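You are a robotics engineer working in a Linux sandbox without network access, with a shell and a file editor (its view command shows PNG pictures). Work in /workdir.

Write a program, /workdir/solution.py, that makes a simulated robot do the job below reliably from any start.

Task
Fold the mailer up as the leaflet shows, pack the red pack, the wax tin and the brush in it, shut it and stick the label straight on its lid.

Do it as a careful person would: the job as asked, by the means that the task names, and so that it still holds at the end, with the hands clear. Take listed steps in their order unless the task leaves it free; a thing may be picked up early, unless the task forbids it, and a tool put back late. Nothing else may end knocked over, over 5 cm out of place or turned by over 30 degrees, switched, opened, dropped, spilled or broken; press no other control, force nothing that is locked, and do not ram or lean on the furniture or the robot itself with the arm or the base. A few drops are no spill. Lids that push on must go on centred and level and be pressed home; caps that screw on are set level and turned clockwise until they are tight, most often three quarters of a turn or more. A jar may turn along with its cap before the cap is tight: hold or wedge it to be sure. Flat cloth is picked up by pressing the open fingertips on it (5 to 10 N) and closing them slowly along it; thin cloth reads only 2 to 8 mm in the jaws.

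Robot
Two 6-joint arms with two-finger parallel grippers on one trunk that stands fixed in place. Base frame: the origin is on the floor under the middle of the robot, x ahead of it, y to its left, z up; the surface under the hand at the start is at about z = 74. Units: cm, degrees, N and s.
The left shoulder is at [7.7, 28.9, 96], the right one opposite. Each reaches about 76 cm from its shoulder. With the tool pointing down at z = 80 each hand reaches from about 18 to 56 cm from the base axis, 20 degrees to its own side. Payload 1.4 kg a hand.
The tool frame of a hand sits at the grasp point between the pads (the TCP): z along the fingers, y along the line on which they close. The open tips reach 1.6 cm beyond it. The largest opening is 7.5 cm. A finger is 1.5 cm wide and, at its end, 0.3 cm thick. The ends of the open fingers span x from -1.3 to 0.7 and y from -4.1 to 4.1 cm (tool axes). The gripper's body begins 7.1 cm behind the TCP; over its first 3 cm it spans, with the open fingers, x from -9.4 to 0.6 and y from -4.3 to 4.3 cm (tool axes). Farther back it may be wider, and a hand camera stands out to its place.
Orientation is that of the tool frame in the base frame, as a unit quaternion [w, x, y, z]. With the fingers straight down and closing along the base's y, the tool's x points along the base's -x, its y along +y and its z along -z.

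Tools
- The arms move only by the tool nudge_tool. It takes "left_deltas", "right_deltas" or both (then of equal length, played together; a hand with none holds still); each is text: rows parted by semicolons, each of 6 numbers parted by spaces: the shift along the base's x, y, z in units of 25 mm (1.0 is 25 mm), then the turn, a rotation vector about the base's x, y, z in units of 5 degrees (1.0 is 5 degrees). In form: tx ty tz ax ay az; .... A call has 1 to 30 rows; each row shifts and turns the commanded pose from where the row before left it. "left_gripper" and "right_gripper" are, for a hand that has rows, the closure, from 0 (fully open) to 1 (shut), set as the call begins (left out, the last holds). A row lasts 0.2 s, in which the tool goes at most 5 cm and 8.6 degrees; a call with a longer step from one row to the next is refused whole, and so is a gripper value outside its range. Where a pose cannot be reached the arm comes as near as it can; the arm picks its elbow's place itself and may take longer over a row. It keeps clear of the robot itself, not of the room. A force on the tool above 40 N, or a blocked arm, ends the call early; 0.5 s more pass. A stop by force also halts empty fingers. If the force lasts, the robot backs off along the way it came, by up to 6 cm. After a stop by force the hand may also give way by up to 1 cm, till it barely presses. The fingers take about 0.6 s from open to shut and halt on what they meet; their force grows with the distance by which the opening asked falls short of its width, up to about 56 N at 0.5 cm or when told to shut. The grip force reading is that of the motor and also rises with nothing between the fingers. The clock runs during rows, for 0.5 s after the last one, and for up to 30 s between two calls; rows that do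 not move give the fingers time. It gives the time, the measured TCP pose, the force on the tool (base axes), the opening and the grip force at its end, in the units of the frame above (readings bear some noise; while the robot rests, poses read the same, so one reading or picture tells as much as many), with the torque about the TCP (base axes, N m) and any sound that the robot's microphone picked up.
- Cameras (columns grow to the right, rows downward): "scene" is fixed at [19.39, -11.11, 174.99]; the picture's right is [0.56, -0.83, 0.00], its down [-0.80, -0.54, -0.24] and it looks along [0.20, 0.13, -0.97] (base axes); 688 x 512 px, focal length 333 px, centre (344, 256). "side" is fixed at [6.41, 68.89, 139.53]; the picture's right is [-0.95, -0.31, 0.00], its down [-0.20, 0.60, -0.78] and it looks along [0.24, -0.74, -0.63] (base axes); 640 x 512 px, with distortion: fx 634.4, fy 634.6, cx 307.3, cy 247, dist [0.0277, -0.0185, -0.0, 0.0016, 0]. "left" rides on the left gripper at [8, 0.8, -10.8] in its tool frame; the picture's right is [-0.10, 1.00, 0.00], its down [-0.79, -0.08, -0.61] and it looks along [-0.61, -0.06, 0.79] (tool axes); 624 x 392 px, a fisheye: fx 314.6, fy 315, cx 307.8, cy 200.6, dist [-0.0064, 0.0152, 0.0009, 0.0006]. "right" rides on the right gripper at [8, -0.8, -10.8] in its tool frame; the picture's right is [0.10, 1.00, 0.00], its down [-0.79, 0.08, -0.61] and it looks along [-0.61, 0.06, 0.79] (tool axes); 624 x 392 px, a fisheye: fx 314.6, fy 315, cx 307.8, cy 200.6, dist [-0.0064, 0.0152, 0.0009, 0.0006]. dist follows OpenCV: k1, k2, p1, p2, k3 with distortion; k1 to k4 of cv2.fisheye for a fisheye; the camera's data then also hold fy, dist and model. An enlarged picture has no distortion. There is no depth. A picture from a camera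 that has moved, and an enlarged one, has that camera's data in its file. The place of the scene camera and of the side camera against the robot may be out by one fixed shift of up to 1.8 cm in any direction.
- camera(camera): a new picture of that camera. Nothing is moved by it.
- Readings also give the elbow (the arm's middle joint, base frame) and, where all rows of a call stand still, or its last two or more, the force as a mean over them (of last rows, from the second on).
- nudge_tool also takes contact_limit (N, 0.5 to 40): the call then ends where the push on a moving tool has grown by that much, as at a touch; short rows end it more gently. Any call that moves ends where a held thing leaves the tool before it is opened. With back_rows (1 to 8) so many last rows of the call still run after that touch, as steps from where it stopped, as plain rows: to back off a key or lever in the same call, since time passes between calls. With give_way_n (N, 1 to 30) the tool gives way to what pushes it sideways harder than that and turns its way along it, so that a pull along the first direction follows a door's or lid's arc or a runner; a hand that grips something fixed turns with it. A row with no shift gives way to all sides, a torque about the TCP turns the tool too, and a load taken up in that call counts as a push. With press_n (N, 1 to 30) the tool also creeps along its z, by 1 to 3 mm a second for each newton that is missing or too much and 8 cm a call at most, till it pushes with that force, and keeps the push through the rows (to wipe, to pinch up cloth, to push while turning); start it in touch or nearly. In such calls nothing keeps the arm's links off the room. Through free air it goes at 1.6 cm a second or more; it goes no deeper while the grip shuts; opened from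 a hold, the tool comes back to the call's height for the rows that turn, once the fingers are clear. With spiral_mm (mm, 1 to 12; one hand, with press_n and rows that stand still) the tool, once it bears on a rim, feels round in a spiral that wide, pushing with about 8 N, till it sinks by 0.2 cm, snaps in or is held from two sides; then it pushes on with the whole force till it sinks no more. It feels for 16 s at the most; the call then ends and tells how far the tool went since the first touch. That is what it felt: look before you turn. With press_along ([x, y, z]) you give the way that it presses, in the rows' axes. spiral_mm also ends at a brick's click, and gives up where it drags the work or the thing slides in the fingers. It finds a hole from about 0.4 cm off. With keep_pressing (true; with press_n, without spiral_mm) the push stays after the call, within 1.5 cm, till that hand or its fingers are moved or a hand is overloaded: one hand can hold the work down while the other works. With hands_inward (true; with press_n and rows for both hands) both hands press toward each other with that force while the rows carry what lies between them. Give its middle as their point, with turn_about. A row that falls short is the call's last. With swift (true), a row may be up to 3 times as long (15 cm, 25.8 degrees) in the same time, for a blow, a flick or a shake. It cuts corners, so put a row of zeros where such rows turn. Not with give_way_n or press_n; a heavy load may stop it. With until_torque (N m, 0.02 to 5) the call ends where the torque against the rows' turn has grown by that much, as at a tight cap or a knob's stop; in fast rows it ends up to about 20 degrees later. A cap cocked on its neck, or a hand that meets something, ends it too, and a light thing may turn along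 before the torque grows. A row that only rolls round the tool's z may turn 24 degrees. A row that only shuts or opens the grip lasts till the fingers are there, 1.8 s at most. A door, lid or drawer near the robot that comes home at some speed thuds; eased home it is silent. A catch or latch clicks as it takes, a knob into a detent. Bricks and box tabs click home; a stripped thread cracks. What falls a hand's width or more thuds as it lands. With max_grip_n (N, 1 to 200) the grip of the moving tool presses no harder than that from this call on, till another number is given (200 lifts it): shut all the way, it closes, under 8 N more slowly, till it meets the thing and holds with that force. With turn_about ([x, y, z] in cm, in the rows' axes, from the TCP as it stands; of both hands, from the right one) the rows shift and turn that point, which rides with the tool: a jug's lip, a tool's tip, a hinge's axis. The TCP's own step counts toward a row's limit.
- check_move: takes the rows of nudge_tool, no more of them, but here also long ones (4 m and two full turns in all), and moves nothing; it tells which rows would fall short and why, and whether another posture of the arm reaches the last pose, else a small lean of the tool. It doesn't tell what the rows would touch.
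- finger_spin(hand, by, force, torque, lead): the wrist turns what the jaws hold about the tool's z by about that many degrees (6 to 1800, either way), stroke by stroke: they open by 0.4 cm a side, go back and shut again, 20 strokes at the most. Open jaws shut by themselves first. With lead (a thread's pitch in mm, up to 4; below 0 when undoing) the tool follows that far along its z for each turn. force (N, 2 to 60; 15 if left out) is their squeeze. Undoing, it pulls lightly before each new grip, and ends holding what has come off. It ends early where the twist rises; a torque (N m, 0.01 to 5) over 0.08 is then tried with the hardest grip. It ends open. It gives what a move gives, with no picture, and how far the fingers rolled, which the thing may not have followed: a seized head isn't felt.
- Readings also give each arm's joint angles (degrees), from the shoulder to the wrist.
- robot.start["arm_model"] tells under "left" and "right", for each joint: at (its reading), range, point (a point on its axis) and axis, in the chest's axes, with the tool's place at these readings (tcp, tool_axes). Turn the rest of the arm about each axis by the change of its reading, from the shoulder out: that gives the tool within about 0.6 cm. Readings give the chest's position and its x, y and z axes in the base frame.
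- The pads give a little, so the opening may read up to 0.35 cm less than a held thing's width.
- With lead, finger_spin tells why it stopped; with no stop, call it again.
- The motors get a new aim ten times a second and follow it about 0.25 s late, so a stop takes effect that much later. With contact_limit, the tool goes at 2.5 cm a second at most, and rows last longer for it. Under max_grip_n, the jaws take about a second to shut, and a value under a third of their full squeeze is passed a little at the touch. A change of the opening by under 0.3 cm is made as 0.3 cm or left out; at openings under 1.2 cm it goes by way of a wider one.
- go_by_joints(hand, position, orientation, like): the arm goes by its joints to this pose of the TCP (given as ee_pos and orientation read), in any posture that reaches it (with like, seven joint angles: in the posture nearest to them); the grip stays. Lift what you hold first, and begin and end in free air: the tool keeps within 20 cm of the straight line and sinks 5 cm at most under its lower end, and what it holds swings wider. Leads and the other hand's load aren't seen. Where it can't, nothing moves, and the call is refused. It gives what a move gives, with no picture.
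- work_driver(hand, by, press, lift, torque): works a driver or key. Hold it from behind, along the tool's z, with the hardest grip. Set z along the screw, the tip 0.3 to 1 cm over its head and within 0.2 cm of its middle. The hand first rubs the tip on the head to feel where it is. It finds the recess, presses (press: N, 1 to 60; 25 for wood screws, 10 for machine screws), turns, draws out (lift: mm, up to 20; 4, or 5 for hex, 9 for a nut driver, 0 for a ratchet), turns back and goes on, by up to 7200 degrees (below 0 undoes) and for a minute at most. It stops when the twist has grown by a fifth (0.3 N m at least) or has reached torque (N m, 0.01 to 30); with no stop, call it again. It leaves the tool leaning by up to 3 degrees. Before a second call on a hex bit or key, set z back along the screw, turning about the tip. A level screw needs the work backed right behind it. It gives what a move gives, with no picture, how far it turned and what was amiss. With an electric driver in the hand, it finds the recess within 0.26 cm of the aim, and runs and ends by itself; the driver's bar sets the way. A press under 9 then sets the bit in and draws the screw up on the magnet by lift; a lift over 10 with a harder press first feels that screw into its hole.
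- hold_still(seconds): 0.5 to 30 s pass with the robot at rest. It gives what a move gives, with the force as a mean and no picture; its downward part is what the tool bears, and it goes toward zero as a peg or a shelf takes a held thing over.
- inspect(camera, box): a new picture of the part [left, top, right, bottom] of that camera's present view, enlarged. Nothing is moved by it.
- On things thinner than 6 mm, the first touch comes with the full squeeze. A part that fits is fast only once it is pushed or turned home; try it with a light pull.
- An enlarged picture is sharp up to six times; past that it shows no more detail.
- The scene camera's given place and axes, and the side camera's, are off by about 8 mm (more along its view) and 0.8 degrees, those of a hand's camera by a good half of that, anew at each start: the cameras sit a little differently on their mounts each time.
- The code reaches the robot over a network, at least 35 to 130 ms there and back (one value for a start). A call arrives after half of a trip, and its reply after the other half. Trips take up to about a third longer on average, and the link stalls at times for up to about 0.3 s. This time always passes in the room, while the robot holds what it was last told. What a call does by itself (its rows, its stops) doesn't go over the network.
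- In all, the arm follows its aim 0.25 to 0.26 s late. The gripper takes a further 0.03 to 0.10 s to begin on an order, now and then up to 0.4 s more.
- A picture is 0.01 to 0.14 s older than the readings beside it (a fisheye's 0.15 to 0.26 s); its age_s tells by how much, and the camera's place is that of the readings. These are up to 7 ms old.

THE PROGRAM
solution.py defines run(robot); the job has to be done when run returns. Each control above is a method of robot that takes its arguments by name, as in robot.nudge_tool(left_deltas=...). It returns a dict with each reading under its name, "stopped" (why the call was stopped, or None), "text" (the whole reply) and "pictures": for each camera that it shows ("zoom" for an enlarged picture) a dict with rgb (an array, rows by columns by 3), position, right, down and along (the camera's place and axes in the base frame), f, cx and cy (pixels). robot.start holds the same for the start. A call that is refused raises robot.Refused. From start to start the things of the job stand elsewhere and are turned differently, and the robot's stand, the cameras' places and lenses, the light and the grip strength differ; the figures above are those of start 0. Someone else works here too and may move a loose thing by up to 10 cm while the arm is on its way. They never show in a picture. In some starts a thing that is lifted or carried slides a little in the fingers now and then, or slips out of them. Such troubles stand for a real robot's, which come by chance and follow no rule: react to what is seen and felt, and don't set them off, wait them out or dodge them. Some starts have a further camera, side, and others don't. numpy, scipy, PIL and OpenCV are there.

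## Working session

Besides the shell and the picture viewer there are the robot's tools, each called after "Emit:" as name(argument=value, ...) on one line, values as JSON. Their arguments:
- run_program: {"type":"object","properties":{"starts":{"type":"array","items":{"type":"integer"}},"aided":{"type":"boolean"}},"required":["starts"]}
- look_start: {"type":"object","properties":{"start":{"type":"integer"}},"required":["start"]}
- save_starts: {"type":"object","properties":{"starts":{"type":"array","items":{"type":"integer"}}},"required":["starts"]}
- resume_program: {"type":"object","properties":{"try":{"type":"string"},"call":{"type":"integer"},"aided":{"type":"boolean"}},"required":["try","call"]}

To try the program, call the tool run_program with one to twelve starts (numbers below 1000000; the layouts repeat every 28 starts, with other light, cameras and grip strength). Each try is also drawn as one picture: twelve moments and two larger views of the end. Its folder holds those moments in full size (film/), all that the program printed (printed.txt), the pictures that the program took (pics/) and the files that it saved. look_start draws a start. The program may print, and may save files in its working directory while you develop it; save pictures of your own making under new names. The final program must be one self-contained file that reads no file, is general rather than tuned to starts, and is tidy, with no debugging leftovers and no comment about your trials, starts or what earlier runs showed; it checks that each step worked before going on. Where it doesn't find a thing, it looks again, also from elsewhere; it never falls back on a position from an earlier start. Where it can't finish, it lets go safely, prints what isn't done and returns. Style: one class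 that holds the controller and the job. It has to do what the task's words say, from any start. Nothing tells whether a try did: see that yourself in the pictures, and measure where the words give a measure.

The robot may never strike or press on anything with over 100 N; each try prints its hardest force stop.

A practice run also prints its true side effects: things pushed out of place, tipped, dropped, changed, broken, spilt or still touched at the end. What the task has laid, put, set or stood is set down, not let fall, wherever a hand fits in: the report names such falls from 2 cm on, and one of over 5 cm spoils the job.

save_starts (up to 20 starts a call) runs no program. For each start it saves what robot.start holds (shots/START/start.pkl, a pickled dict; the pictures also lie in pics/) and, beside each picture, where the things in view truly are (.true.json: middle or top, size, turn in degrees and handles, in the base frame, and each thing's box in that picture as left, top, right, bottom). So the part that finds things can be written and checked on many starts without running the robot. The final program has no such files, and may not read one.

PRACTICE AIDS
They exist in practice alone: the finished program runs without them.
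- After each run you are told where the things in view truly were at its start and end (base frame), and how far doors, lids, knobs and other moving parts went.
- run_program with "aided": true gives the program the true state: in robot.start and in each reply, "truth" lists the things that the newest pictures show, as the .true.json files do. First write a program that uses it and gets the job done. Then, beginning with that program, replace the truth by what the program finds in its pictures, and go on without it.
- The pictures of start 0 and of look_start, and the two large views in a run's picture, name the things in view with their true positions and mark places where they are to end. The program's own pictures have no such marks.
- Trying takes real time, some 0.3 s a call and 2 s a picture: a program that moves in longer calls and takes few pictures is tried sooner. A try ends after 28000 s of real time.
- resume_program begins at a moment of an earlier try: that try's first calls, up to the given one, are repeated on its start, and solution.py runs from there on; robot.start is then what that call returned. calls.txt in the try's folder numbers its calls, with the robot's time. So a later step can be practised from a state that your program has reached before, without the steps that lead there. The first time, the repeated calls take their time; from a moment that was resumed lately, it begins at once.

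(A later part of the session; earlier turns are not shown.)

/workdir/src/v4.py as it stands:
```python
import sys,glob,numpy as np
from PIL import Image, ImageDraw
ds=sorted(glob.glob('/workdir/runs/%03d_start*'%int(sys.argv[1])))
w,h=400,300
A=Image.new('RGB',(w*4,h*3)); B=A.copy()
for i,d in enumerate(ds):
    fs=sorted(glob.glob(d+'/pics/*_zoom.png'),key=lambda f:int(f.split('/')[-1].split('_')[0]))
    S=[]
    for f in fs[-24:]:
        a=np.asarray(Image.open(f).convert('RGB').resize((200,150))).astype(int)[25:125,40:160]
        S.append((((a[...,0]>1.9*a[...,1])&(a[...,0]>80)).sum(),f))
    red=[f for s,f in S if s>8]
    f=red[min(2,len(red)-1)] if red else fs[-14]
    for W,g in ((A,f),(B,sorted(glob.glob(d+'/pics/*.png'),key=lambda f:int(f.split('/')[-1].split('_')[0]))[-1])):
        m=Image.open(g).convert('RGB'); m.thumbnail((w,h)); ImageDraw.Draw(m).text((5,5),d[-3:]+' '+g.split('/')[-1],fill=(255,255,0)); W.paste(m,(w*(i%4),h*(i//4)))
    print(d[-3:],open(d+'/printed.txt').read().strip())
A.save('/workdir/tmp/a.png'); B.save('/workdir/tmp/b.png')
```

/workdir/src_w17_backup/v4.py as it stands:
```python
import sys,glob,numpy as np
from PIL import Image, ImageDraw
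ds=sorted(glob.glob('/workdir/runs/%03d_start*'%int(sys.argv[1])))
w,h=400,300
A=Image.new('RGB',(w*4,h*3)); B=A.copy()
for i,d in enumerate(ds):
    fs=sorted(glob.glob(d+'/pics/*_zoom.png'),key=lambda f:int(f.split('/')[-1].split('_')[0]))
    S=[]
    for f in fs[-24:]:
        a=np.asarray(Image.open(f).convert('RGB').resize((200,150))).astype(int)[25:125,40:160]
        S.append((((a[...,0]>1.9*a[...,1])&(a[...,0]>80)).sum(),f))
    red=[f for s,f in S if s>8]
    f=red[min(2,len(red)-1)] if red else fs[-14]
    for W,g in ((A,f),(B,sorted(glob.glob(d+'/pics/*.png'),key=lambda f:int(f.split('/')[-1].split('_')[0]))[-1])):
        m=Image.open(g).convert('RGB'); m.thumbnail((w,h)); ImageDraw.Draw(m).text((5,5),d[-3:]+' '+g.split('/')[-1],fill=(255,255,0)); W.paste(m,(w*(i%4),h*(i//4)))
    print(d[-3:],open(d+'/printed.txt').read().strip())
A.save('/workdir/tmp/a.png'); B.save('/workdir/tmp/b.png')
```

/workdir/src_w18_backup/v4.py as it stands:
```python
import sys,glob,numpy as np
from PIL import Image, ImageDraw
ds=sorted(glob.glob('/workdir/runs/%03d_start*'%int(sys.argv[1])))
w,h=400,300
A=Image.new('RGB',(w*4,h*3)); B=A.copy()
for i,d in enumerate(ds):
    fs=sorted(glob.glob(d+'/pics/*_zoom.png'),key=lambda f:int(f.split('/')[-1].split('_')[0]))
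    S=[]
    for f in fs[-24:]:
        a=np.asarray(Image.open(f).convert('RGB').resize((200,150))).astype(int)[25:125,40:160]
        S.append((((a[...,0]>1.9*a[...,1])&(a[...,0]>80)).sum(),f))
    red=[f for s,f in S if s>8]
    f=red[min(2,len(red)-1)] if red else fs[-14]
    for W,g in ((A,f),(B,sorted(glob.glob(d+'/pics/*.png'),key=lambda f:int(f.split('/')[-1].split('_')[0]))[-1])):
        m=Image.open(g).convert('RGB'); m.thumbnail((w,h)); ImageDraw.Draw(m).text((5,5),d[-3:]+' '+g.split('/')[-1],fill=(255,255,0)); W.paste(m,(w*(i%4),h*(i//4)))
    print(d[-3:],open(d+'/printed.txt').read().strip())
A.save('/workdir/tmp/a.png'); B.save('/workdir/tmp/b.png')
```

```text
truly, at the start (base frame, cm): mailer middle [43.1, 3.5, 74.1], turned -115.0 degrees; red pack middle [37.4, -36.6, 74.8], turned -68.0 degrees; mailer inside top [43.4, 3.3, 74.3], turned -115.0 degrees; wax tin middle [61.2, -28.1, 74.8], turned -71.0 degrees; brush middle [52.3, -29.5, 74.9], turned -58.0 degrees; label middle [54.4, 32.4, 81.5], turned -73.0 degrees; mailer left front ear middle [40.2, 18.0, 74.1], turned to -0.0 degrees (shut 90.0, open 0.0); label feeder middle [58.3, 33.6, 77.7], turned -73.0 degrees; mailer left inner wall middle [51.4, 21.6, 74.1], turned to 0.0 degrees (shut 90.0, open 0.0); mailer left wall top middle [50.0, 18.4, 74.1], turned to 0.0 degrees (shut 90.0, open 0.0); mailer left outer wall middle [48.5, 15.3, 74.1], turned to -0.0 degrees (shut 90.0, open 0.0); mailer right inner wall middle [34.7, -14.6, 74.1], turned to 0.0 degrees (shut 90.0, open 0.0); mailer front wall middle [35.1, 7.2, 74.1], turned to 0.0 degrees (shut 90.0, open 0.0)
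truly, at the end (base frame, cm): mailer middle [41.7, -6.2, 74.1], turned -89.0 degrees; red pack middle [41.9, -1.0, 75.1], turned -87.0 degrees; mailer inside top [42.1, -6.2, 74.3], turned -89.0 degrees; wax tin middle [42.0, -5.8, 75.1], turned -77.0 degrees; brush middle [41.7, -11.0, 75.2], turned -90.0 degrees; label middle [41.6, -6.2, 80.4], turned -87.0 degrees; mailer right wall top middle [41.8, -15.8, 80.5], turned to 85.6 degrees (shut 90.0, open 0.0); mailer right front ear middle [38.7, -15.8, 77.2], turned to 89.5 degrees (shut 90.0, open 0.0); mailer right outer wall middle [41.8, -16.1, 77.3], turned to 89.6 degrees (shut 90.0, open 0.0); label feeder middle [58.3, 33.6, 77.7], turned -73.0 degrees; mailer right inner wall middle [41.8, -15.4, 77.4], turned to 93.7 degrees (shut 90.0, open 0.0); mailer right lid wing middle [41.9, -14.4, 78.0], turned to 103.2 degrees (shut 90.0, open 0.0); mailer right back ear middle [44.9, -15.7, 77.1], turned to 89.5 degrees (shut 90.0, open 0.0); mailer lid middle [41.7, -6.2, 80.2], turned to 91.2 degrees (shut 90.0, open 0.0); mailer front wall middle [36.0, -6.3, 77.3], turned to 89.2 degrees (shut 90.0, open 0.0); mailer tuck flap middle [36.3, -6.3, 77.2], turned to 88.4 degrees (shut 90.0, open 0.0)
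truly, parts that move: mailer left front ear turns from 90 (shut) to 0 (open) degrees: -0 at the start, -30.8 to 172 on the way, 89.5 at the end; mailer left inner wall turns from 90 (shut) to 0 (open) degrees: 0 at the start, 0 to 99.6 on the way, 98.4 at the end; mailer left wall top turns from 90 (shut) to 0 (open) degrees: 0 at the start, 0 to 99.4 on the way, 80.9 at the end; mailer left outer wall turns from 90 (shut) to 0 (open) degrees: -0 at the start, -0 to 90.5 on the way, 89.6 at the end; mailer right inner wall turns from 90 (shut) to 0 (open) degrees: 0 at the start, 0 to 106.6 on the way, 93.7 at the end; mailer front wall turns from 90 (shut) to 0 (open) degrees: 0 at the start, 0 to 147.8 on the way, 89.2 at the end; mailer left back ear turns from 90 (shut) to 0 (open) degrees: 0 at the start, 0 to 170.3 on the way, 89.5 at the end; mailer right front ear turns from 90 (shut) to 0 (open) degrees: -0 at the start, -30.8 to 172 on the way, 89.5 at the end

start 259: the program ran to its end; ended at 1464 s after 812 calls; force stops 0; side effects: none; picture: runs/159_start259/film.png
truly, at the start (base frame, cm): mailer middle [27.3, 12.0, 74.1], turned -69.0 degrees; red pack middle [26.2, -17.8, 74.8], turned -140.0 degrees; mailer inside top [27.7, 12.1, 74.3], turned -69.0 degrees; wax tin middle [46.0, -5.3, 74.8], turned 56.0 degrees; brush middle [37.8, -17.4, 74.9], turned -37.0 degrees; label middle [43.2, 36.7, 81.5], turned -67.0 degrees; mailer left back ear middle [31.1, 26.3, 74.1], turned to 0.0 degrees (shut 90.0, open 0.0); mailer back wall middle [35.5, 15.1, 74.1], turned to -0.0 degrees (shut 90.0, open 0.0); mailer left lid wing middle [39.7, 28.5, 74.1], turned to 0.0 degrees (shut 90.0, open 0.0); mailer left outer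 wall middle [22.6, 24.1, 74.1], turned to -0.0 degrees (shut 90.0, open 0.0); mailer left wall top middle [21.4, 27.4, 74.1], turned to 0.0 degrees (shut 90.0, open 0.0); mailer lid middle [43.6, 18.2, 74.1], turned to -0.0 degrees (shut 90.0, open 0.0); mailer left inner wall middle [20.2, 30.6, 74.1], turned to 0.0 degrees (shut 90.0, open 0.0); mailer left front ear middle [14.9, 20.1, 74.1], turned to -0.0 degrees (shut 90.0, open 0.0); mailer right front ear middle [23.5, -2.3, 74.1], turned to -0.0 degrees (shut 90.0, open 0.0); label feeder middle [46.9, 38.3, 77.7], turned -67.0 degrees
truly, at the end (base frame, cm): mailer middle [41.8, -5.6, 74.1], turned -89.0 degrees; red pack middle [41.9, -0.4, 75.1], turned -90.0 degrees; wax tin middle [41.8, -5.2, 75.1], turned 23.0 degrees; brush middle [41.8, -10.6, 75.2], turned -90.0 degrees; label middle [41.7, -5.6, 80.5], turned -88.0 degrees; label feeder middle [46.8, 38.3, 77.7], turned -67.0 degrees; mailer right wall top middle [42.0, -15.1, 80.5], turned to 81.3 degrees (shut 90.0, open 0.0); mailer right front ear middle [38.8, -15.1, 77.2], turned to 89.5 degrees (shut 90.0, open 0.0); mailer right outer wall middle [42.0, -15.4, 77.3], turned to 89.6 degrees (shut 90.0, open 0.0); mailer right inner wall middle [42.0, -14.7, 77.5], turned to 97.9 degrees (shut 90.0, open 0.0); mailer right lid wing middle [42.0, -13.7, 78.0], turned to 103.3 degrees (shut 90.0, open 0.0); mailer right back ear middle [45.0, -15.0, 77.1], turned to 89.5 degrees (shut 90.0, open 0.0); mailer lid middle [41.8, -5.6, 80.2], turned to 91.2 degrees (shut 90.0, open 0.0); mailer front wall middle [36.1, -5.7, 77.3], turned to 89.2 degrees (shut 90.0, open 0.0); mailer tuck flap middle [36.4, -5.7, 77.2], turned to 88.4 degrees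 (shut 90.0, open 0.0); mailer left wall top middle [41.6, 3.9, 80.5], turned to 84.5 degrees (shut 90.0, open 0.0)
truly, parts that move: mailer left back ear turns from 90 (shut) to 0 (open) degrees: 0 at the start, -0.1 to 172 on the way, 89.5 at the end; mailer back wall turns from 90 (shut) to 0 (open) degrees: -0 at the start, -0 to 91.2 on the way, 91.2 at the end; mailer left lid wing turns from 90 (shut) to 0 (open) degrees: 0 at the start, 0 to 172 on the way, 97.8 at the end; mailer left outer wall turns from 90 (shut) to 0 (open) degrees: -0 at the start, -0 to 90.5 on the way, 89.6 at the end; mailer left wall top turns from 90 (shut) to 0 (open) degrees: 0 at the start, 0 to 99.6 on the way, 84.5 at the end; mailer lid turns from 90 (shut) to 0 (open) degrees: -0 at the start, -1.5 to 91.4 on the way, 91.2 at the end; mailer left inner wall turns from 90 (shut) to 0 (open) degrees: 0 at the start, 0 to 106.9 on the way, 94.8 at the end; mailer left front ear turns from 90 (shut) to 0 (open) degrees: -0 at the start, -40.9 to 172 on the way, 89.5 at the end

start 261: the program ran to its end; ended at 1639 s after 926 calls; force stops 0; side effects: none; picture: runs/159_start261/film.png
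truly, at the start (base frame, cm): mailer middle [28.1, 9.2, 74.1], turned -63.0 degrees; red pack middle [43.7, -18.5, 74.8], turned -158.0 degrees; mailer inside top [28.5, 9.4, 74.3], turned -63.0 degrees; wax tin middle [27.7, -25.0, 74.8], turned -5.0 degrees; brush middle [49.5, -28.5, 74.9], turned -167.0 degrees; label middle [25.2, 37.0, 81.5], turned -70.0 degrees; mailer right inner wall middle [37.0, -8.6, 74.1], turned to 0.0 degrees (shut 90.0, open 0.0); mailer right wall top middle [35.5, -5.5, 74.1], turned to 0.0 degrees (shut 90.0, open 0.0); mailer right front ear middle [25.7, -5.4, 74.1], turned to -0.0 degrees (shut 90.0, open 0.0); mailer right outer wall middle [33.9, -2.4, 74.1], turned to -0.0 degrees (shut 90.0, open 0.0); mailer back wall middle [36.0, 13.2, 74.1], turned to -0.0 degrees (shut 90.0, open 0.0); mailer right back ear middle [41.2, 2.4, 74.1], turned to 0.0 degrees (shut 90.0, open 0.0); mailer left back ear middle [30.5, 23.8, 74.1], turned to 0.0 degrees (shut 90.0, open 0.0); mailer left outer wall middle [22.3, 20.9, 74.1], turned to -0.0 degrees (shut 90.0, open 0.0); mailer lid middle [43.7, 17.0, 74.1], turned to -0.0 degrees (shut 90.0, open 0.0); mailer front wall middle [20.3, 5.3, 74.1], turned to 0.0 degrees (shut 90.0, open 0.0)
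truly, at the end (base frame, cm): mailer middle [41.9, -7.2, 74.1], turned -91.0 degrees; red pack middle [42.2, -1.9, 75.1], turned -93.0 degrees; mailer inside top [42.3, -7.2, 74.3], turned -91.0 degrees; wax tin middle [42.4, -6.8, 75.1], turned -48.0 degrees; brush middle [42.2, -11.9, 75.2], turned -91.0 degrees; label middle [41.1, -7.2, 80.4], turned -92.0 degrees; label feeder middle [29.0, 38.4, 77.7], turned -70.0 degrees; mailer right wall top middle [41.7, -16.7, 80.5], turned to 81.9 degrees (shut 90.0, open 0.0); mailer right front ear middle [38.6, -16.6, 77.2], turned to 89.5 degrees (shut 90.0, open 0.0); mailer right outer wall middle [41.7, -17.0, 77.3], turned to 89.6 degrees (shut 90.0, open 0.0); mailer right inner wall middle [41.8, -16.3, 77.4], turned to 97.4 degrees (shut 90.0, open 0.0); mailer right lid wing middle [41.9, -15.4, 78.0], turned to 103.3 degrees (shut 90.0, open 0.0); mailer right back ear middle [44.8, -16.7, 77.1], turned to 89.5 degrees (shut 90.0, open 0.0); mailer lid middle [41.9, -7.2, 80.2], turned to 91.3 degrees (shut 90.0, open 0.0); mailer front wall middle [36.2, -7.1, 77.3], turned to 89.2 degrees (shut 90.0, open 0.0); mailer tuck flap middle [36.5, -7.1, 77.2], turned to 88.3 degrees (shut 90.0, open 0.0)
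truly, parts that move: mailer right inner wall turns from 90 (shut) to 0 (open) degrees: 0 at the start, 0 to 100.8 on the way, 97.4 at the end; mailer right wall top turns from 90 (shut) to 0 (open) degrees: 0 at the start, -0.1 to 99.4 on the way, 81.9 at the end; mailer right front ear turns from 90 (shut) to 0 (open) degrees: -0 at the start, -27.8 to 172 on the way, 89.5 at the end; mailer right outer wall turns from 90 (shut) to 0 (open) degrees: -0 at the start, -0.2 to 90.5 on the way, 89.6 at the end; mailer back wall turns from 90 (shut) to 0 (open) degrees: -0 at the start, -0.2 to 91.7 on the way, 91.1 at the end; mailer right back ear turns from 90 (shut) to 0 (open) degrees: 0 at the start, 0 to 167.7 on the way, 89.5 at the end; mailer left back ear turns from 90 (shut) to 0 (open) degrees: 0 at the start, 0 to 171.8 on the way, 89.5 at the end; mailer left outer wall turns from 90 (shut) to 0 (open) degrees: -0 at the start, -0 to 90.4 on the way, 89.6 at the end

start 262: the program ran to its end; ended at 1535 s after 853 calls; force stops 0; side effects: none; picture: runs/159_start262/film.png
truly, at the start (base frame, cm): mailer middle [37.6, 3.1, 74.1], turned -97.0 degrees; red pack middle [46.6, -30.0, 74.8], turned 35.0 degrees; mailer inside top [38.0, 3.0, 74.3], turned -97.0 degrees; wax tin middle [57.7, -20.4, 74.8], turned 163.0 degrees; brush middle [27.5, -32.6, 74.9], turned 102.0 degrees; label middle [33.6, 40.3, 81.5], turned -107.0 degrees; mailer front wall middle [28.9, 4.1, 74.1], turned to 0.0 degrees (shut 90.0, open 0.0); mailer left front ear middle [30.4, 16.0, 74.1], turned to -0.0 degrees (shut 90.0, open 0.0); mailer left outer wall middle [39.1, 16.0, 74.1], turned to -0.0 degrees (shut 90.0, open 0.0); mailer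 left wall top middle [39.6, 19.4, 74.1], turned to 0.0 degrees (shut 90.0, open 0.0); mailer back wall middle [46.3, 2.0, 74.1], turned to -0.0 degrees (shut 90.0, open 0.0); mailer left inner wall middle [40.0, 22.8, 74.1], turned to 0.0 degrees (shut 90.0, open 0.0); mailer left back ear middle [47.6, 13.9, 74.1], turned to 0.0 degrees (shut 90.0, open 0.0); mailer right front ear middle [27.5, -7.8, 74.1], turned to -0.0 degrees (shut 90.0, open 0.0); mailer right outer wall middle [36.0, -9.8, 74.1], turned to -0.0 degrees (shut 90.0, open 0.0); mailer right wall top middle [35.6, -13.3, 74.1], turned to 0.0 degrees (shut 90.0, open 0.0)
truly, at the end (base frame, cm): mailer middle [43.2, -6.0, 74.1], turned -103.0 degrees; red pack middle [44.6, -1.1, 75.1], turned 74.0 degrees; brush middle [42.5, -11.1, 75.2], turned 77.0 degrees; label middle [43.3, -6.0, 80.4], turned -100.0 degrees; label feeder middle [37.5, 39.1, 77.7], turned -107.0 degrees; mailer right wall top middle [41.1, -15.3, 80.5], turned to 87.2 degrees (shut 90.0, open 0.0); mailer right outer wall middle [41.0, -15.7, 77.3], turned to 89.6 degrees (shut 90.0, open 0.0); mailer right front ear middle [38.0, -14.6, 77.2], turned to 89.8 degrees (shut 90.0, open 0.0); mailer right inner wall middle [41.2, -15.0, 77.4], turned to 92.2 degrees (shut 90.0, open 0.0); mailer right lid wing middle [41.4, -14.0, 78.0], turned to 103.2 degrees (shut 90.0, open 0.0); mailer lid middle [43.2, -6.1, 80.2], turned to 91.2 degrees (shut 90.0, open 0.0); mailer front wall middle [37.6, -4.8, 77.3], turned to 89.2 degrees (shut 90.0, open 0.0); mailer tuck flap middle [37.9, -4.9, 77.2], turned to 88.4 degrees (shut 90.0, open 0.0); mailer back wall middle [48.6, -7.3, 77.3], turned to 91.2 degrees (shut 90.0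, open 0.0); mailer left front ear middle [42.1, 3.9, 77.2], turned to 89.5 degrees (shut 90.0, open 0.0); mailer left wall top middle [45.3, 3.2, 80.5], turned to 90.3 degrees (shut 90.0, open 0.0)
truly, parts that move: mailer front wall turns from 90 (shut) to 0 (open) degrees: 0 at the start, 0 to 146.5 on the way, 89.2 at the end; mailer left front ear turns from 90 (shut) to 0 (open) degrees: -0 at the start, -27.7 to 172 on the way, 89.5 at the end; mailer left outer wall turns from 90 (shut) to 0 (open) degrees: -0 at the start, -0 to 90.4 on the way, 89.6 at the end; mailer left wall top turns from 90 (shut) to 0 (open) degrees: 0 at the start, 0 to 99 on the way, 90.3 at the end; mailer back wall turns from 90 (shut) to 0 (open) degrees: -0 at the start, -0 to 91.2 on the way, 91.2 at the end; mailer left inner wall turns from 90 (shut) to 0 (open) degrees: 0 at the start, 0 to 107.5 on the way, 89 at the end; mailer left back ear turns from 90 (shut) to 0 (open) degrees: 0 at the start, 0 to 172 on the way, 89.5 at the end; mailer right front ear turns from 90 (shut) to 0 (open) degrees: -0 at the start, -27.7 to 172 on the way, 89.8 at the end

start 263: the program ran to its end; ended at 1446 s after 815 calls; force stops 0; side effects: none; picture: runs/159_start263/film.png
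truly, at the start (base frame, cm): mailer middle [40.7, 4.3, 74.1], turned -89.0 degrees; red pack middle [36.5, -25.7, 74.8], turned -16.0 degrees; mailer inside top [41.1, 4.3, 74.3], turned -89.0 degrees; wax tin middle [55.3, -17.1, 74.8], turned 142.0 degrees; brush middle [45.2, -26.0, 74.9], turned 73.0 degrees; label middle [39.4, 39.2, 81.5], turned -87.0 degrees; mailer front wall middle [31.9, 4.2, 74.1], turned to 0.0 degrees (shut 90.0, open 0.0); mailer left front ear middle [31.9, 16.2, 74.1], turned to -0.0 degrees (shut 90.0, open 0.0); mailer left outer wall middle [40.5, 17.3, 74.1], turned to -0.0 degrees (shut 90.0, open 0.0); mailer left wall top middle [40.5, 20.8, 74.1], turned to 0.0 degrees (shut 90.0, open 0.0); mailer right front ear middle [32.1, -7.8, 74.1], turned to -0.0 degrees (shut 90.0, open 0.0); mailer left inner wall middle [40.5, 24.2, 74.1], turned to 0.0 degrees (shut 90.0, open 0.0); mailer back wall middle [49.5, 4.4, 74.1], turned to -0.0 degrees (shut 90.0, open 0.0); mailer left back ear middle [49.2, 16.4, 74.1], turned to 0.0 degrees (shut 90.0, open 0.0); mailer right outer wall middle [40.8, -8.7, 74.1], turned to -0.0 degrees (shut 90.0, open 0.0); mailer right inner wall middle [40.9, -15.6, 74.1], turned to 0.0 degrees (shut 90.0, open 0.0)
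truly, at the end (base frame, cm): mailer middle [41.1, -4.8, 74.1], turned -90.0 degrees; red pack middle [40.8, 0.2, 75.1], turned -86.0 degrees; mailer inside top [41.5, -4.8, 74.3], turned -90.0 degrees; wax tin middle [41.5, -4.6, 75.1], turned 127.0 degrees; brush middle [41.1, -9.8, 75.2], turned 89.0 degrees; label middle [40.9, -5.3, 80.4], turned -90.0 degrees; label feeder middle [43.4, 39.3, 77.7], turned -87.0 degrees; mailer right wall top middle [41.1, -14.3, 80.5], turned to 85.4 degrees (shut 90.0, open 0.0); mailer right front ear middle [37.9, -14.3, 77.2], turned to 89.5 degrees (shut 90.0, open 0.0); mailer right outer wall middle [41.1, -14.7, 77.3], turned to 89.6 degrees (shut 90.0, open 0.0); mailer right inner wall middle [41.1, -14.0, 77.4], turned to 93.9 degrees (shut 90.0, open 0.0); mailer right lid wing middle [41.2, -13.0, 78.0], turned to 103.2 degrees (shut 90.0, open 0.0); mailer right back ear middle [44.2, -14.3, 77.1], turned to 89.5 degrees (shut 90.0, open 0.0); mailer lid middle [41.1, -4.8, 80.2], turned to 91.2 degrees (shut 90.0, open 0.0); mailer left wall top middle [41.1, 4.7, 80.5], turned to 80.2 degrees (shut 90.0, open 0.0); mailer front wall middle [35.4, -4.8, 77.3], turned to 89.2 degrees (shut 90.0, open 0.0)
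truly, parts that move: mailer front wall turns from 90 (shut) to 0 (open) degrees: 0 at the start, 0 to 146.4 on the way, 89.2 at the end; mailer left front ear turns from 90 (shut) to 0 (open) degrees: -0 at the start, -27.4 to 172 on the way, 89.5 at the end; mailer left outer wall turns from 90 (shut) to 0 (open) degrees: -0 at the start, -0 to 90.5 on the way, 89.6 at the end; mailer left wall top turns from 90 (shut) to 0 (open) degrees: 0 at the start, 0 to 99.6 on the way, 80.2 at the end; mailer right front ear turns from 90 (shut) to 0 (open) degrees: -0 at the start, -27.4 to 172 on the way, 89.5 at the end; mailer left inner wall turns from 90 (shut) to 0 (open) degrees: 0 at the start, 0 to 100.4 on the way, 99 at the end; mailer back wall turns from 90 (shut) to 0 (open) degrees: -0 at the start, -0 to 91.2 on the way, 91.2 at the end; mailer left back ear turns from 90 (shut) to 0 (open) degrees: 0 at the start, 0 to 169.8 on the way, 89.5 at the end

start 264: the program ran to its end; ended at 1291 s after 740 calls; force stops 0; side effects: none; picture: runs/159_start264/film.png
truly, at the start (base frame, cm): mailer middle [35.5, -0.6, 74.1], turned -96.0 degrees; red pack middle [53.3, -36.0, 74.8], turned 87.0 degrees; mailer inside top [35.8, -0.6, 74.3], turned -96.0 degrees; wax tin middle [35.0, -30.6, 74.8], turned 83.0 degrees; brush middle [65.3, -17.8, 74.9], turned 82.0 degrees; label middle [54.4, 34.5, 81.5], turned -73.0 degrees; mailer right inner wall middle [33.2, -20.4, 74.1], turned to 0.0 degrees (shut 90.0, open 0.0); mailer right wall top middle [33.6, -17.0, 74.1], turned to 0.0 degrees (shut 90.0, open 0.0); mailer right outer wall middle [34.0, -13.5, 74.1], turned to -0.0 degrees (shut 90.0, open 0.0); mailer right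 front ear middle [25.5, -11.5, 74.1], turned to -0.0 degrees (shut 90.0, open 0.0); mailer right back ear middle [42.7, -13.5, 74.1], turned to 0.0 degrees (shut 90.0, open 0.0); mailer right lid wing middle [51.6, -13.5, 74.1], turned to 0.0 degrees (shut 90.0, open 0.0); mailer left inner wall middle [37.7, 19.2, 74.1], turned to 0.0 degrees (shut 90.0, open 0.0); mailer front wall middle [26.7, 0.4, 74.1], turned to -0.0 degrees (shut 90.0, open 0.0); mailer back wall middle [44.2, -1.5, 74.1], turned to -0.0 degrees (shut 90.0, open 0.0); mailer left wall top middle [37.3, 15.8, 74.1], turned to 0.0 degrees (shut 90.0, open 0.0)
truly, at the end (base frame, cm): mailer middle [41.9, -5.5, 74.1], turned -87.0 degrees; red pack middle [41.5, -0.1, 75.1], turned 92.0 degrees; mailer inside top [42.3, -5.5, 74.3], turned -87.0 degrees; wax tin middle [42.0, -4.9, 75.1], turned -1.0 degrees; brush middle [42.5, -10.2, 75.2], turned 94.0 degrees; label middle [41.7, -5.7, 80.4], turned -83.0 degrees; mailer right wall top middle [42.3, -15.0, 80.5], turned to 82.4 degrees (shut 90.0, open 0.0); mailer right front ear middle [39.2, -15.1, 77.2], turned to 89.5 degrees (shut 90.0, open 0.0); label feeder middle [58.2, 35.7, 77.7], turned -73.0 degrees; mailer right outer wall middle [42.3, -15.3, 77.3], turned to 89.6 degrees (shut 90.0, open 0.0); mailer right inner wall middle [42.3, -14.6, 77.4], turned to 96.9 degrees (shut 90.0, open 0.0); mailer right lid wing middle [42.4, -13.6, 78.0], turned to 103.3 degrees (shut 90.0, open 0.0); mailer right back ear middle [45.4, -14.8, 77.1], turned to 89.5 degrees (shut 90.0, open 0.0); mailer lid middle [41.9, -5.5, 80.2], turned to 91.2 degrees (shut 90.0, open 0.0); mailer front wall middle [36.2, -5.8, 77.3], turned to 89.2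 degrees (shut 90.0, open 0.0); mailer tuck flap middle [36.5, -5.8, 77.2], turned to 88.4 degrees (shut 90.0, open 0.0)
truly, parts that move: mailer right inner wall turns from 90 (shut) to 0 (open) degrees: 0 at the start, 0 to 110.8 on the way, 96.9 at the end; mailer right wall top turns from 90 (shut) to 0 (open) degrees: 0 at the start, 0 to 99 on the way, 82.4 at the end; mailer right outer wall turns from 90 (shut) to 0 (open) degrees: -0 at the start, -0 to 90.4 on the way, 89.6 at the end; mailer right front ear turns from 90 (shut) to 0 (open) degrees: -0 at the start, -19.6 to 172 on the way, 89.5 at the end; mailer right back ear turns from 90 (shut) to 0 (open) degrees: 0 at the start, 0 to 170.5 on the way, 89.5 at the end; mailer right lid wing turns from 90 (shut) to 0 (open) degrees: 0 at the start, 0 to 172 on the way, 103.3 at the end; mailer left inner wall turns from 90 (shut) to 0 (open) degrees: 0 at the start, 0 to 107.1 on the way, 99 at the end; mailer front wall turns from 90 (shut) to 0 (open) degrees: -0 at the start, -0 to 143.6 on the way, 89.2 at the end

start 265: the program ran to its end; ended at 1341 s after 744 calls; force stops 0; side effects: none; picture: runs/159_start265/film.png
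truly, at the start (base frame, cm): mailer middle [38.2, 1.7, 74.1], turned -63.0 degrees; red pack middle [37.6, -28.2, 74.8], turned 65.0 degrees; mailer inside top [38.6, 1.8, 74.3], turned -63.0 degrees; wax tin middle [50.3, -29.4, 74.8], turned -32.0 degrees; brush middle [62.6, -26.1, 74.9], turned 84.0 degrees; label middle [56.5, 32.0, 81.5], turned -54.0 degrees; mailer right front ear middle [36.0, -13.0, 74.1], turned to -0.0 degrees (shut 90.0, open 0.0); mailer right wall top middle [45.8, -13.0, 74.1], turned to 0.0 degrees (shut 90.0, open 0.0); mailer right inner wall middle [47.3, -16.1, 74.1], turned to 0.0 degrees (shut 90.0, open 0.0); mailer right outer wall middle [44.2, -9.9, 74.1], turned to -0.0 degrees (shut 90.0, open 0.0); mailer front wall middle [30.4, -2.3, 74.1], turned to 0.0 degrees (shut 90.0, open 0.0); mailer left inner wall middle [29.2, 19.4, 74.1], turned to 0.0 degrees (shut 90.0, open 0.0); mailer right back ear middle [51.4, -5.1, 74.1], turned to 0.0 degrees (shut 90.0, open 0.0); mailer left wall top middle [30.7, 16.3, 74.1], turned to 0.0 degrees (shut 90.0, open 0.0); mailer left back ear middle [40.5, 16.3, 74.1], turned to 0.0 degrees (shut 90.0, open 0.0); mailer back wall middle [46.1, 5.7, 74.1], turned to -0.0 degrees (shut 90.0, open 0.0)
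truly, at the end (base frame, cm): mailer middle [39.6, -7.4, 74.1], turned -85.0 degrees; red pack middle [39.5, -2.0, 75.1], turned 100.0 degrees; mailer inside top [40.0, -7.3, 74.3], turned -85.0 degrees; wax tin middle [40.1, -6.9, 75.1], turned -28.0 degrees; brush middle [40.1, -12.2, 75.2], turned 95.0 degrees; label middle [39.6, -7.5, 80.4], turned -82.0 degrees; mailer right wall top middle [40.4, -16.8, 80.5], turned to 82.8 degrees (shut 90.0, open 0.0); mailer right front ear middle [37.3, -17.1, 77.2], turned to 89.5 degrees (shut 90.0, open 0.0); mailer right outer wall middle [40.5, -17.2, 77.3], turned to 89.6 degrees (shut 90.0, open 0.0); mailer right inner wall middle [40.4, -16.5, 77.4], turned to 96.5 degrees (shut 90.0, open 0.0); mailer right lid wing middle [40.4, -15.5, 78.0], turned to 103.2 degrees (shut 90.0, open 0.0); mailer right back ear middle [43.5, -16.5, 77.1], turned to 89.5 degrees (shut 90.0, open 0.0); label feeder middle [59.7, 34.4, 77.7], turned -54.0 degrees; mailer front wall middle [33.9, -7.9, 77.3], turned to 89.2 degrees (shut 90.0, open 0.0); mailer lid middle [39.6, -7.4, 80.2], turned to 91.2 degrees (shut 90.0, open 0.0); mailer tuck flap middle [34.2, -7.8, 77.2], turned to 88.4 degrees (shut 90.0, open 0.0)
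truly, parts that move: mailer right front ear turns from 90 (shut) to 0 (open) degrees: -0 at the start, -51.5 to 172 on the way, 89.5 at the end; mailer right wall top turns from 90 (shut) to 0 (open) degrees: 0 at the start, 0 to 99.1 on the way, 82.8 at the end; mailer right inner wall turns from 90 (shut) to 0 (open) degrees: 0 at the start, 0 to 99 on the way, 96.5 at the end; mailer right outer wall turns from 90 (shut) to 0 (open) degrees: -0 at the start, -0 to 90.5 on the way, 89.6 at the end; mailer front wall turns from 90 (shut) to 0 (open) degrees: 0 at the start, 0 to 152.9 on the way, 89.2 at the end; mailer left inner wall turns from 90 (shut) to 0 (open) degrees: 0 at the start, 0 to 101.5 on the way, 95.2 at the end; mailer right back ear turns from 90 (shut) to 0 (open) degrees: 0 at the start, 0 to 169.3 on the way, 89.5 at the end; mailer left wall top turns from 90 (shut) to 0 (open) degrees: 0 at the start, -0.1 to 98.4 on the way, 84.1 at the end

start 267: the program ran to its end; ended at 1477 s after 843 calls; force stops 0; side effects: none; picture: runs/159_start267/film.png
truly, at the start (base frame, cm): mailer middle [33.9, -0.5, 74.1], turned -86.0 degrees; red pack middle [43.0, -28.2, 74.8], turned 28.0 degrees; mailer inside top [34.3, -0.4, 74.3], turned -86.0 degrees; wax tin middle [50.8, -22.3, 74.8], turned -81.0 degrees; brush middle [60.4, -20.0, 74.9], turned 155.0 degrees; label middle [42.4, 31.6, 81.5], turned -95.0 degrees; mailer right inner wall middle [35.2, -20.3, 74.1], turned to 0.0 degrees (shut 90.0, open 0.0); mailer left outer wall middle [33.0, 12.5, 74.1], turned to -0.0 degrees (shut 90.0, open 0.0); mailer right wall top middle [35.0, -16.9, 74.1], turned to 0.0 degrees (shut 90.0, open 0.0); mailer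 left wall top middle [32.8, 16.0, 74.1], turned to 0.0 degrees (shut 90.0, open 0.0); mailer left front ear middle [24.5, 10.9, 74.1], turned to -0.0 degrees (shut 90.0, open 0.0); mailer right outer wall middle [34.7, -13.4, 74.1], turned to -0.0 degrees (shut 90.0, open 0.0); mailer left inner wall middle [32.6, 19.4, 74.1], turned to 0.0 degrees (shut 90.0, open 0.0); mailer right front ear middle [26.0, -13.0, 74.1], turned to -0.0 degrees (shut 90.0, open 0.0); mailer left back ear middle [41.7, 12.1, 74.1], turned to 0.0 degrees (shut 90.0, open 0.0); mailer front wall middle [25.1, -1.0, 74.1], turned to 0.0 degrees (shut 90.0, open 0.0)
truly, at the end (base frame, cm): mailer middle [40.6, -5.8, 74.1], turned -90.0 degrees; red pack middle [40.7, -0.4, 75.1], turned 91.0 degrees; mailer inside top [41.0, -5.8, 74.3], turned -90.0 degrees; wax tin middle [41.3, -5.2, 75.1], turned -88.0 degrees; brush middle [40.6, -10.6, 75.2], turned 90.0 degrees; label middle [40.6, -6.0, 80.4], turned -90.0 degrees; label feeder middle [46.4, 31.2, 77.7], turned -95.0 degrees; mailer right wall top middle [40.6, -15.3, 80.5], turned to 86.2 degrees (shut 90.0, open 0.0); mailer right front ear middle [37.4, -15.3, 77.2], turned to 89.5 degrees (shut 90.0, open 0.0); mailer right outer wall middle [40.6, -15.7, 77.3], turned to 89.6 degrees (shut 90.0, open 0.0); mailer right inner wall middle [40.6, -15.0, 77.4], turned to 93.1 degrees (shut 90.0, open 0.0); mailer right lid wing middle [40.7, -14.0, 78.0], turned to 103.3 degrees (shut 90.0, open 0.0); mailer right back ear middle [43.7, -15.3, 77.1], turned to 89.5 degrees (shut 90.0, open 0.0); mailer lid middle [40.7, -5.8, 80.2], turned to 91.2 degrees (shut 90.0, open 0.0); mailer front wall middle [34.9, -5.8, 77.3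], turned to 89.2 degrees (shut 90.0, open 0.0); mailer tuck flap middle [35.2, -5.8, 77.2], turned to 88.4 degrees (shut 90.0, open 0.0)
truly, parts that move: mailer right inner wall turns from 90 (shut) to 0 (open) degrees: 0 at the start, 0 to 95.8 on the way, 93.1 at the end; mailer left outer wall turns from 90 (shut) to 0 (open) degrees: -0 at the start, -0 to 90.5 on the way, 89.6 at the end; mailer right wall top turns from 90 (shut) to 0 (open) degrees: 0 at the start, 0 to 99.2 on the way, 86.2 at the end; mailer left wall top turns from 90 (shut) to 0 (open) degrees: 0 at the start, 0 to 99.6 on the way, 84.4 at the end; mailer left front ear turns from 90 (shut) to 0 (open) degrees: -0 at the start, -27.9 to 172 on the way, 89.5 at the end; mailer right outer wall turns from 90 (shut) to 0 (open) degrees: -0 at the start, -0 to 90.5 on the way, 89.6 at the end; mailer left inner wall turns from 90 (shut) to 0 (open) degrees: 0 at the start, 0 to 104.7 on the way, 94.9 at the end; mailer right front ear turns from 90 (shut) to 0 (open) degrees: -0 at the start, -27.9 to 172 on the way, 89.5 at the end

start 268: the program ran to its end; ended at 1524 s after 858 calls; force stops 0; side effects: none; picture: runs/159_start268/film.png
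truly, at the start (base frame, cm): mailer middle [37.0, -2.8, 74.1], turned -85.0 degrees; red pack middle [53.8, -33.6, 74.8], turned -20.0 degrees; mailer inside top [37.4, -2.7, 74.3], turned -85.0 degrees; wax tin middle [41.9, -31.0, 74.8], turned -118.0 degrees; brush middle [43.6, -39.8, 74.9], turned 23.0 degrees; label middle [43.7, 33.6, 81.5], turned -69.0 degrees; label feeder middle [47.5, 35.0, 77.7], turned -69.0 degrees; mailer right inner wall middle [38.7, -22.6, 74.1], turned to 0.0 degrees (shut 90.0, open 0.0); mailer right front ear middle [29.4, -15.5, 74.1], turned to -0.0 degrees (shut 90.0, open 0.0); mailer right wall top middle [38.4, -19.2, 74.1], turned to 0.0 degrees (shut 90.0, open 0.0); mailer right outer wall middle [38.1, -15.7, 74.1], turned to -0.0 degrees (shut 90.0, open 0.0); mailer left inner wall middle [35.2, 17.1, 74.1], turned to 0.0 degrees (shut 90.0, open 0.0); mailer left wall top middle [35.5, 13.6, 74.1], turned to 0.0 degrees (shut 90.0, open 0.0); mailer right back ear middle [46.7, -14.0, 74.1], turned to 0.0 degrees (shut 90.0, open 0.0); mailer front wall middle [28.2, -3.6, 74.1], turned to 0.0 degrees (shut 90.0, open 0.0); mailer left outer wall middle [35.8, 10.2, 74.1], turned to -0.0 degrees (shut 90.0, open 0.0)
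truly, at the end (base frame, cm): mailer middle [41.2, -3.6, 74.1], turned -89.0 degrees; red pack middle [41.3, 1.7, 75.1], turned -91.0 degrees; mailer inside top [41.6, -3.6, 74.3], turned -89.0 degrees; wax tin middle [41.0, -3.1, 75.1], turned -99.0 degrees; brush middle [41.3, -8.6, 75.2], turned 91.0 degrees; label middle [41.1, -3.7, 80.4], turned -88.0 degrees; label feeder middle [47.5, 35.0, 77.7], turned -69.0 degrees; mailer right wall top middle [41.4, -13.1, 80.5], turned to 83.5 degrees (shut 90.0, open 0.0); mailer right front ear middle [38.2, -13.2, 77.2], turned to 89.5 degrees (shut 90.0, open 0.0); mailer right outer wall middle [41.4, -13.5, 77.3], turned to 89.6 degrees (shut 90.0, open 0.0); mailer right inner wall middle [41.4, -12.8, 77.4], turned to 95.8 degrees (shut 90.0, open 0.0); mailer right lid wing middle [41.4, -11.8, 78.0], turned to 103.3 degrees (shut 90.0, open 0.0); mailer right back ear middle [44.4, -13.1, 77.1], turned to 89.5 degrees (shut 90.0, open 0.0); mailer left wall top middle [40.9, 5.9, 80.5], turned to 80.3 degrees (shut 90.0, open 0.0); mailer left front ear middle [37.8, 5.8, 77.2], turned to 89.5 degrees (shut 90.0, open 0.0); mailer lid middle [41.2, -3.6, 80.2], turned to 91.2 degrees (shut 90.0, open 0.0)
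truly, parts that move: mailer right inner wall turns from 90 (shut) to 0 (open) degrees: 0 at the start, 0 to 105.8 on the way, 95.8 at the end; mailer right front ear turns from 90 (shut) to 0 (open) degrees: -0 at the start, -32.5 to 172 on the way, 89.5 at the end; mailer right wall top turns from 90 (shut) to 0 (open) degrees: 0 at the start, 0 to 99.6 on the way, 83.5 at the end; mailer right outer wall turns from 90 (shut) to 0 (open) degrees: -0 at the start, -0.2 to 90.4 on the way, 89.6 at the end; mailer left inner wall turns from 90 (shut) to 0 (open) degrees: 0 at the start, 0 to 110.6 on the way, 99 at the end; mailer left wall top turns from 90 (shut) to 0 (open) degrees: 0 at the start, 0 to 99.1 on the way, 80.3 at the end; mailer right back ear turns from 90 (shut) to 0 (open) degrees: 0 at the start, 0 to 171.7 on the way, 89.5 at the end; mailer front wall turns from 90 (shut) to 0 (open) degrees: 0 at the start, 0 to 148.2 on the way, 89.2 at the end
```

```bash
cd /workdir/src && python3 v4.py 159
```

```text
257 
258 
259 
261 
262 
263 
264 
265 
267 
268 
277 
281 
```

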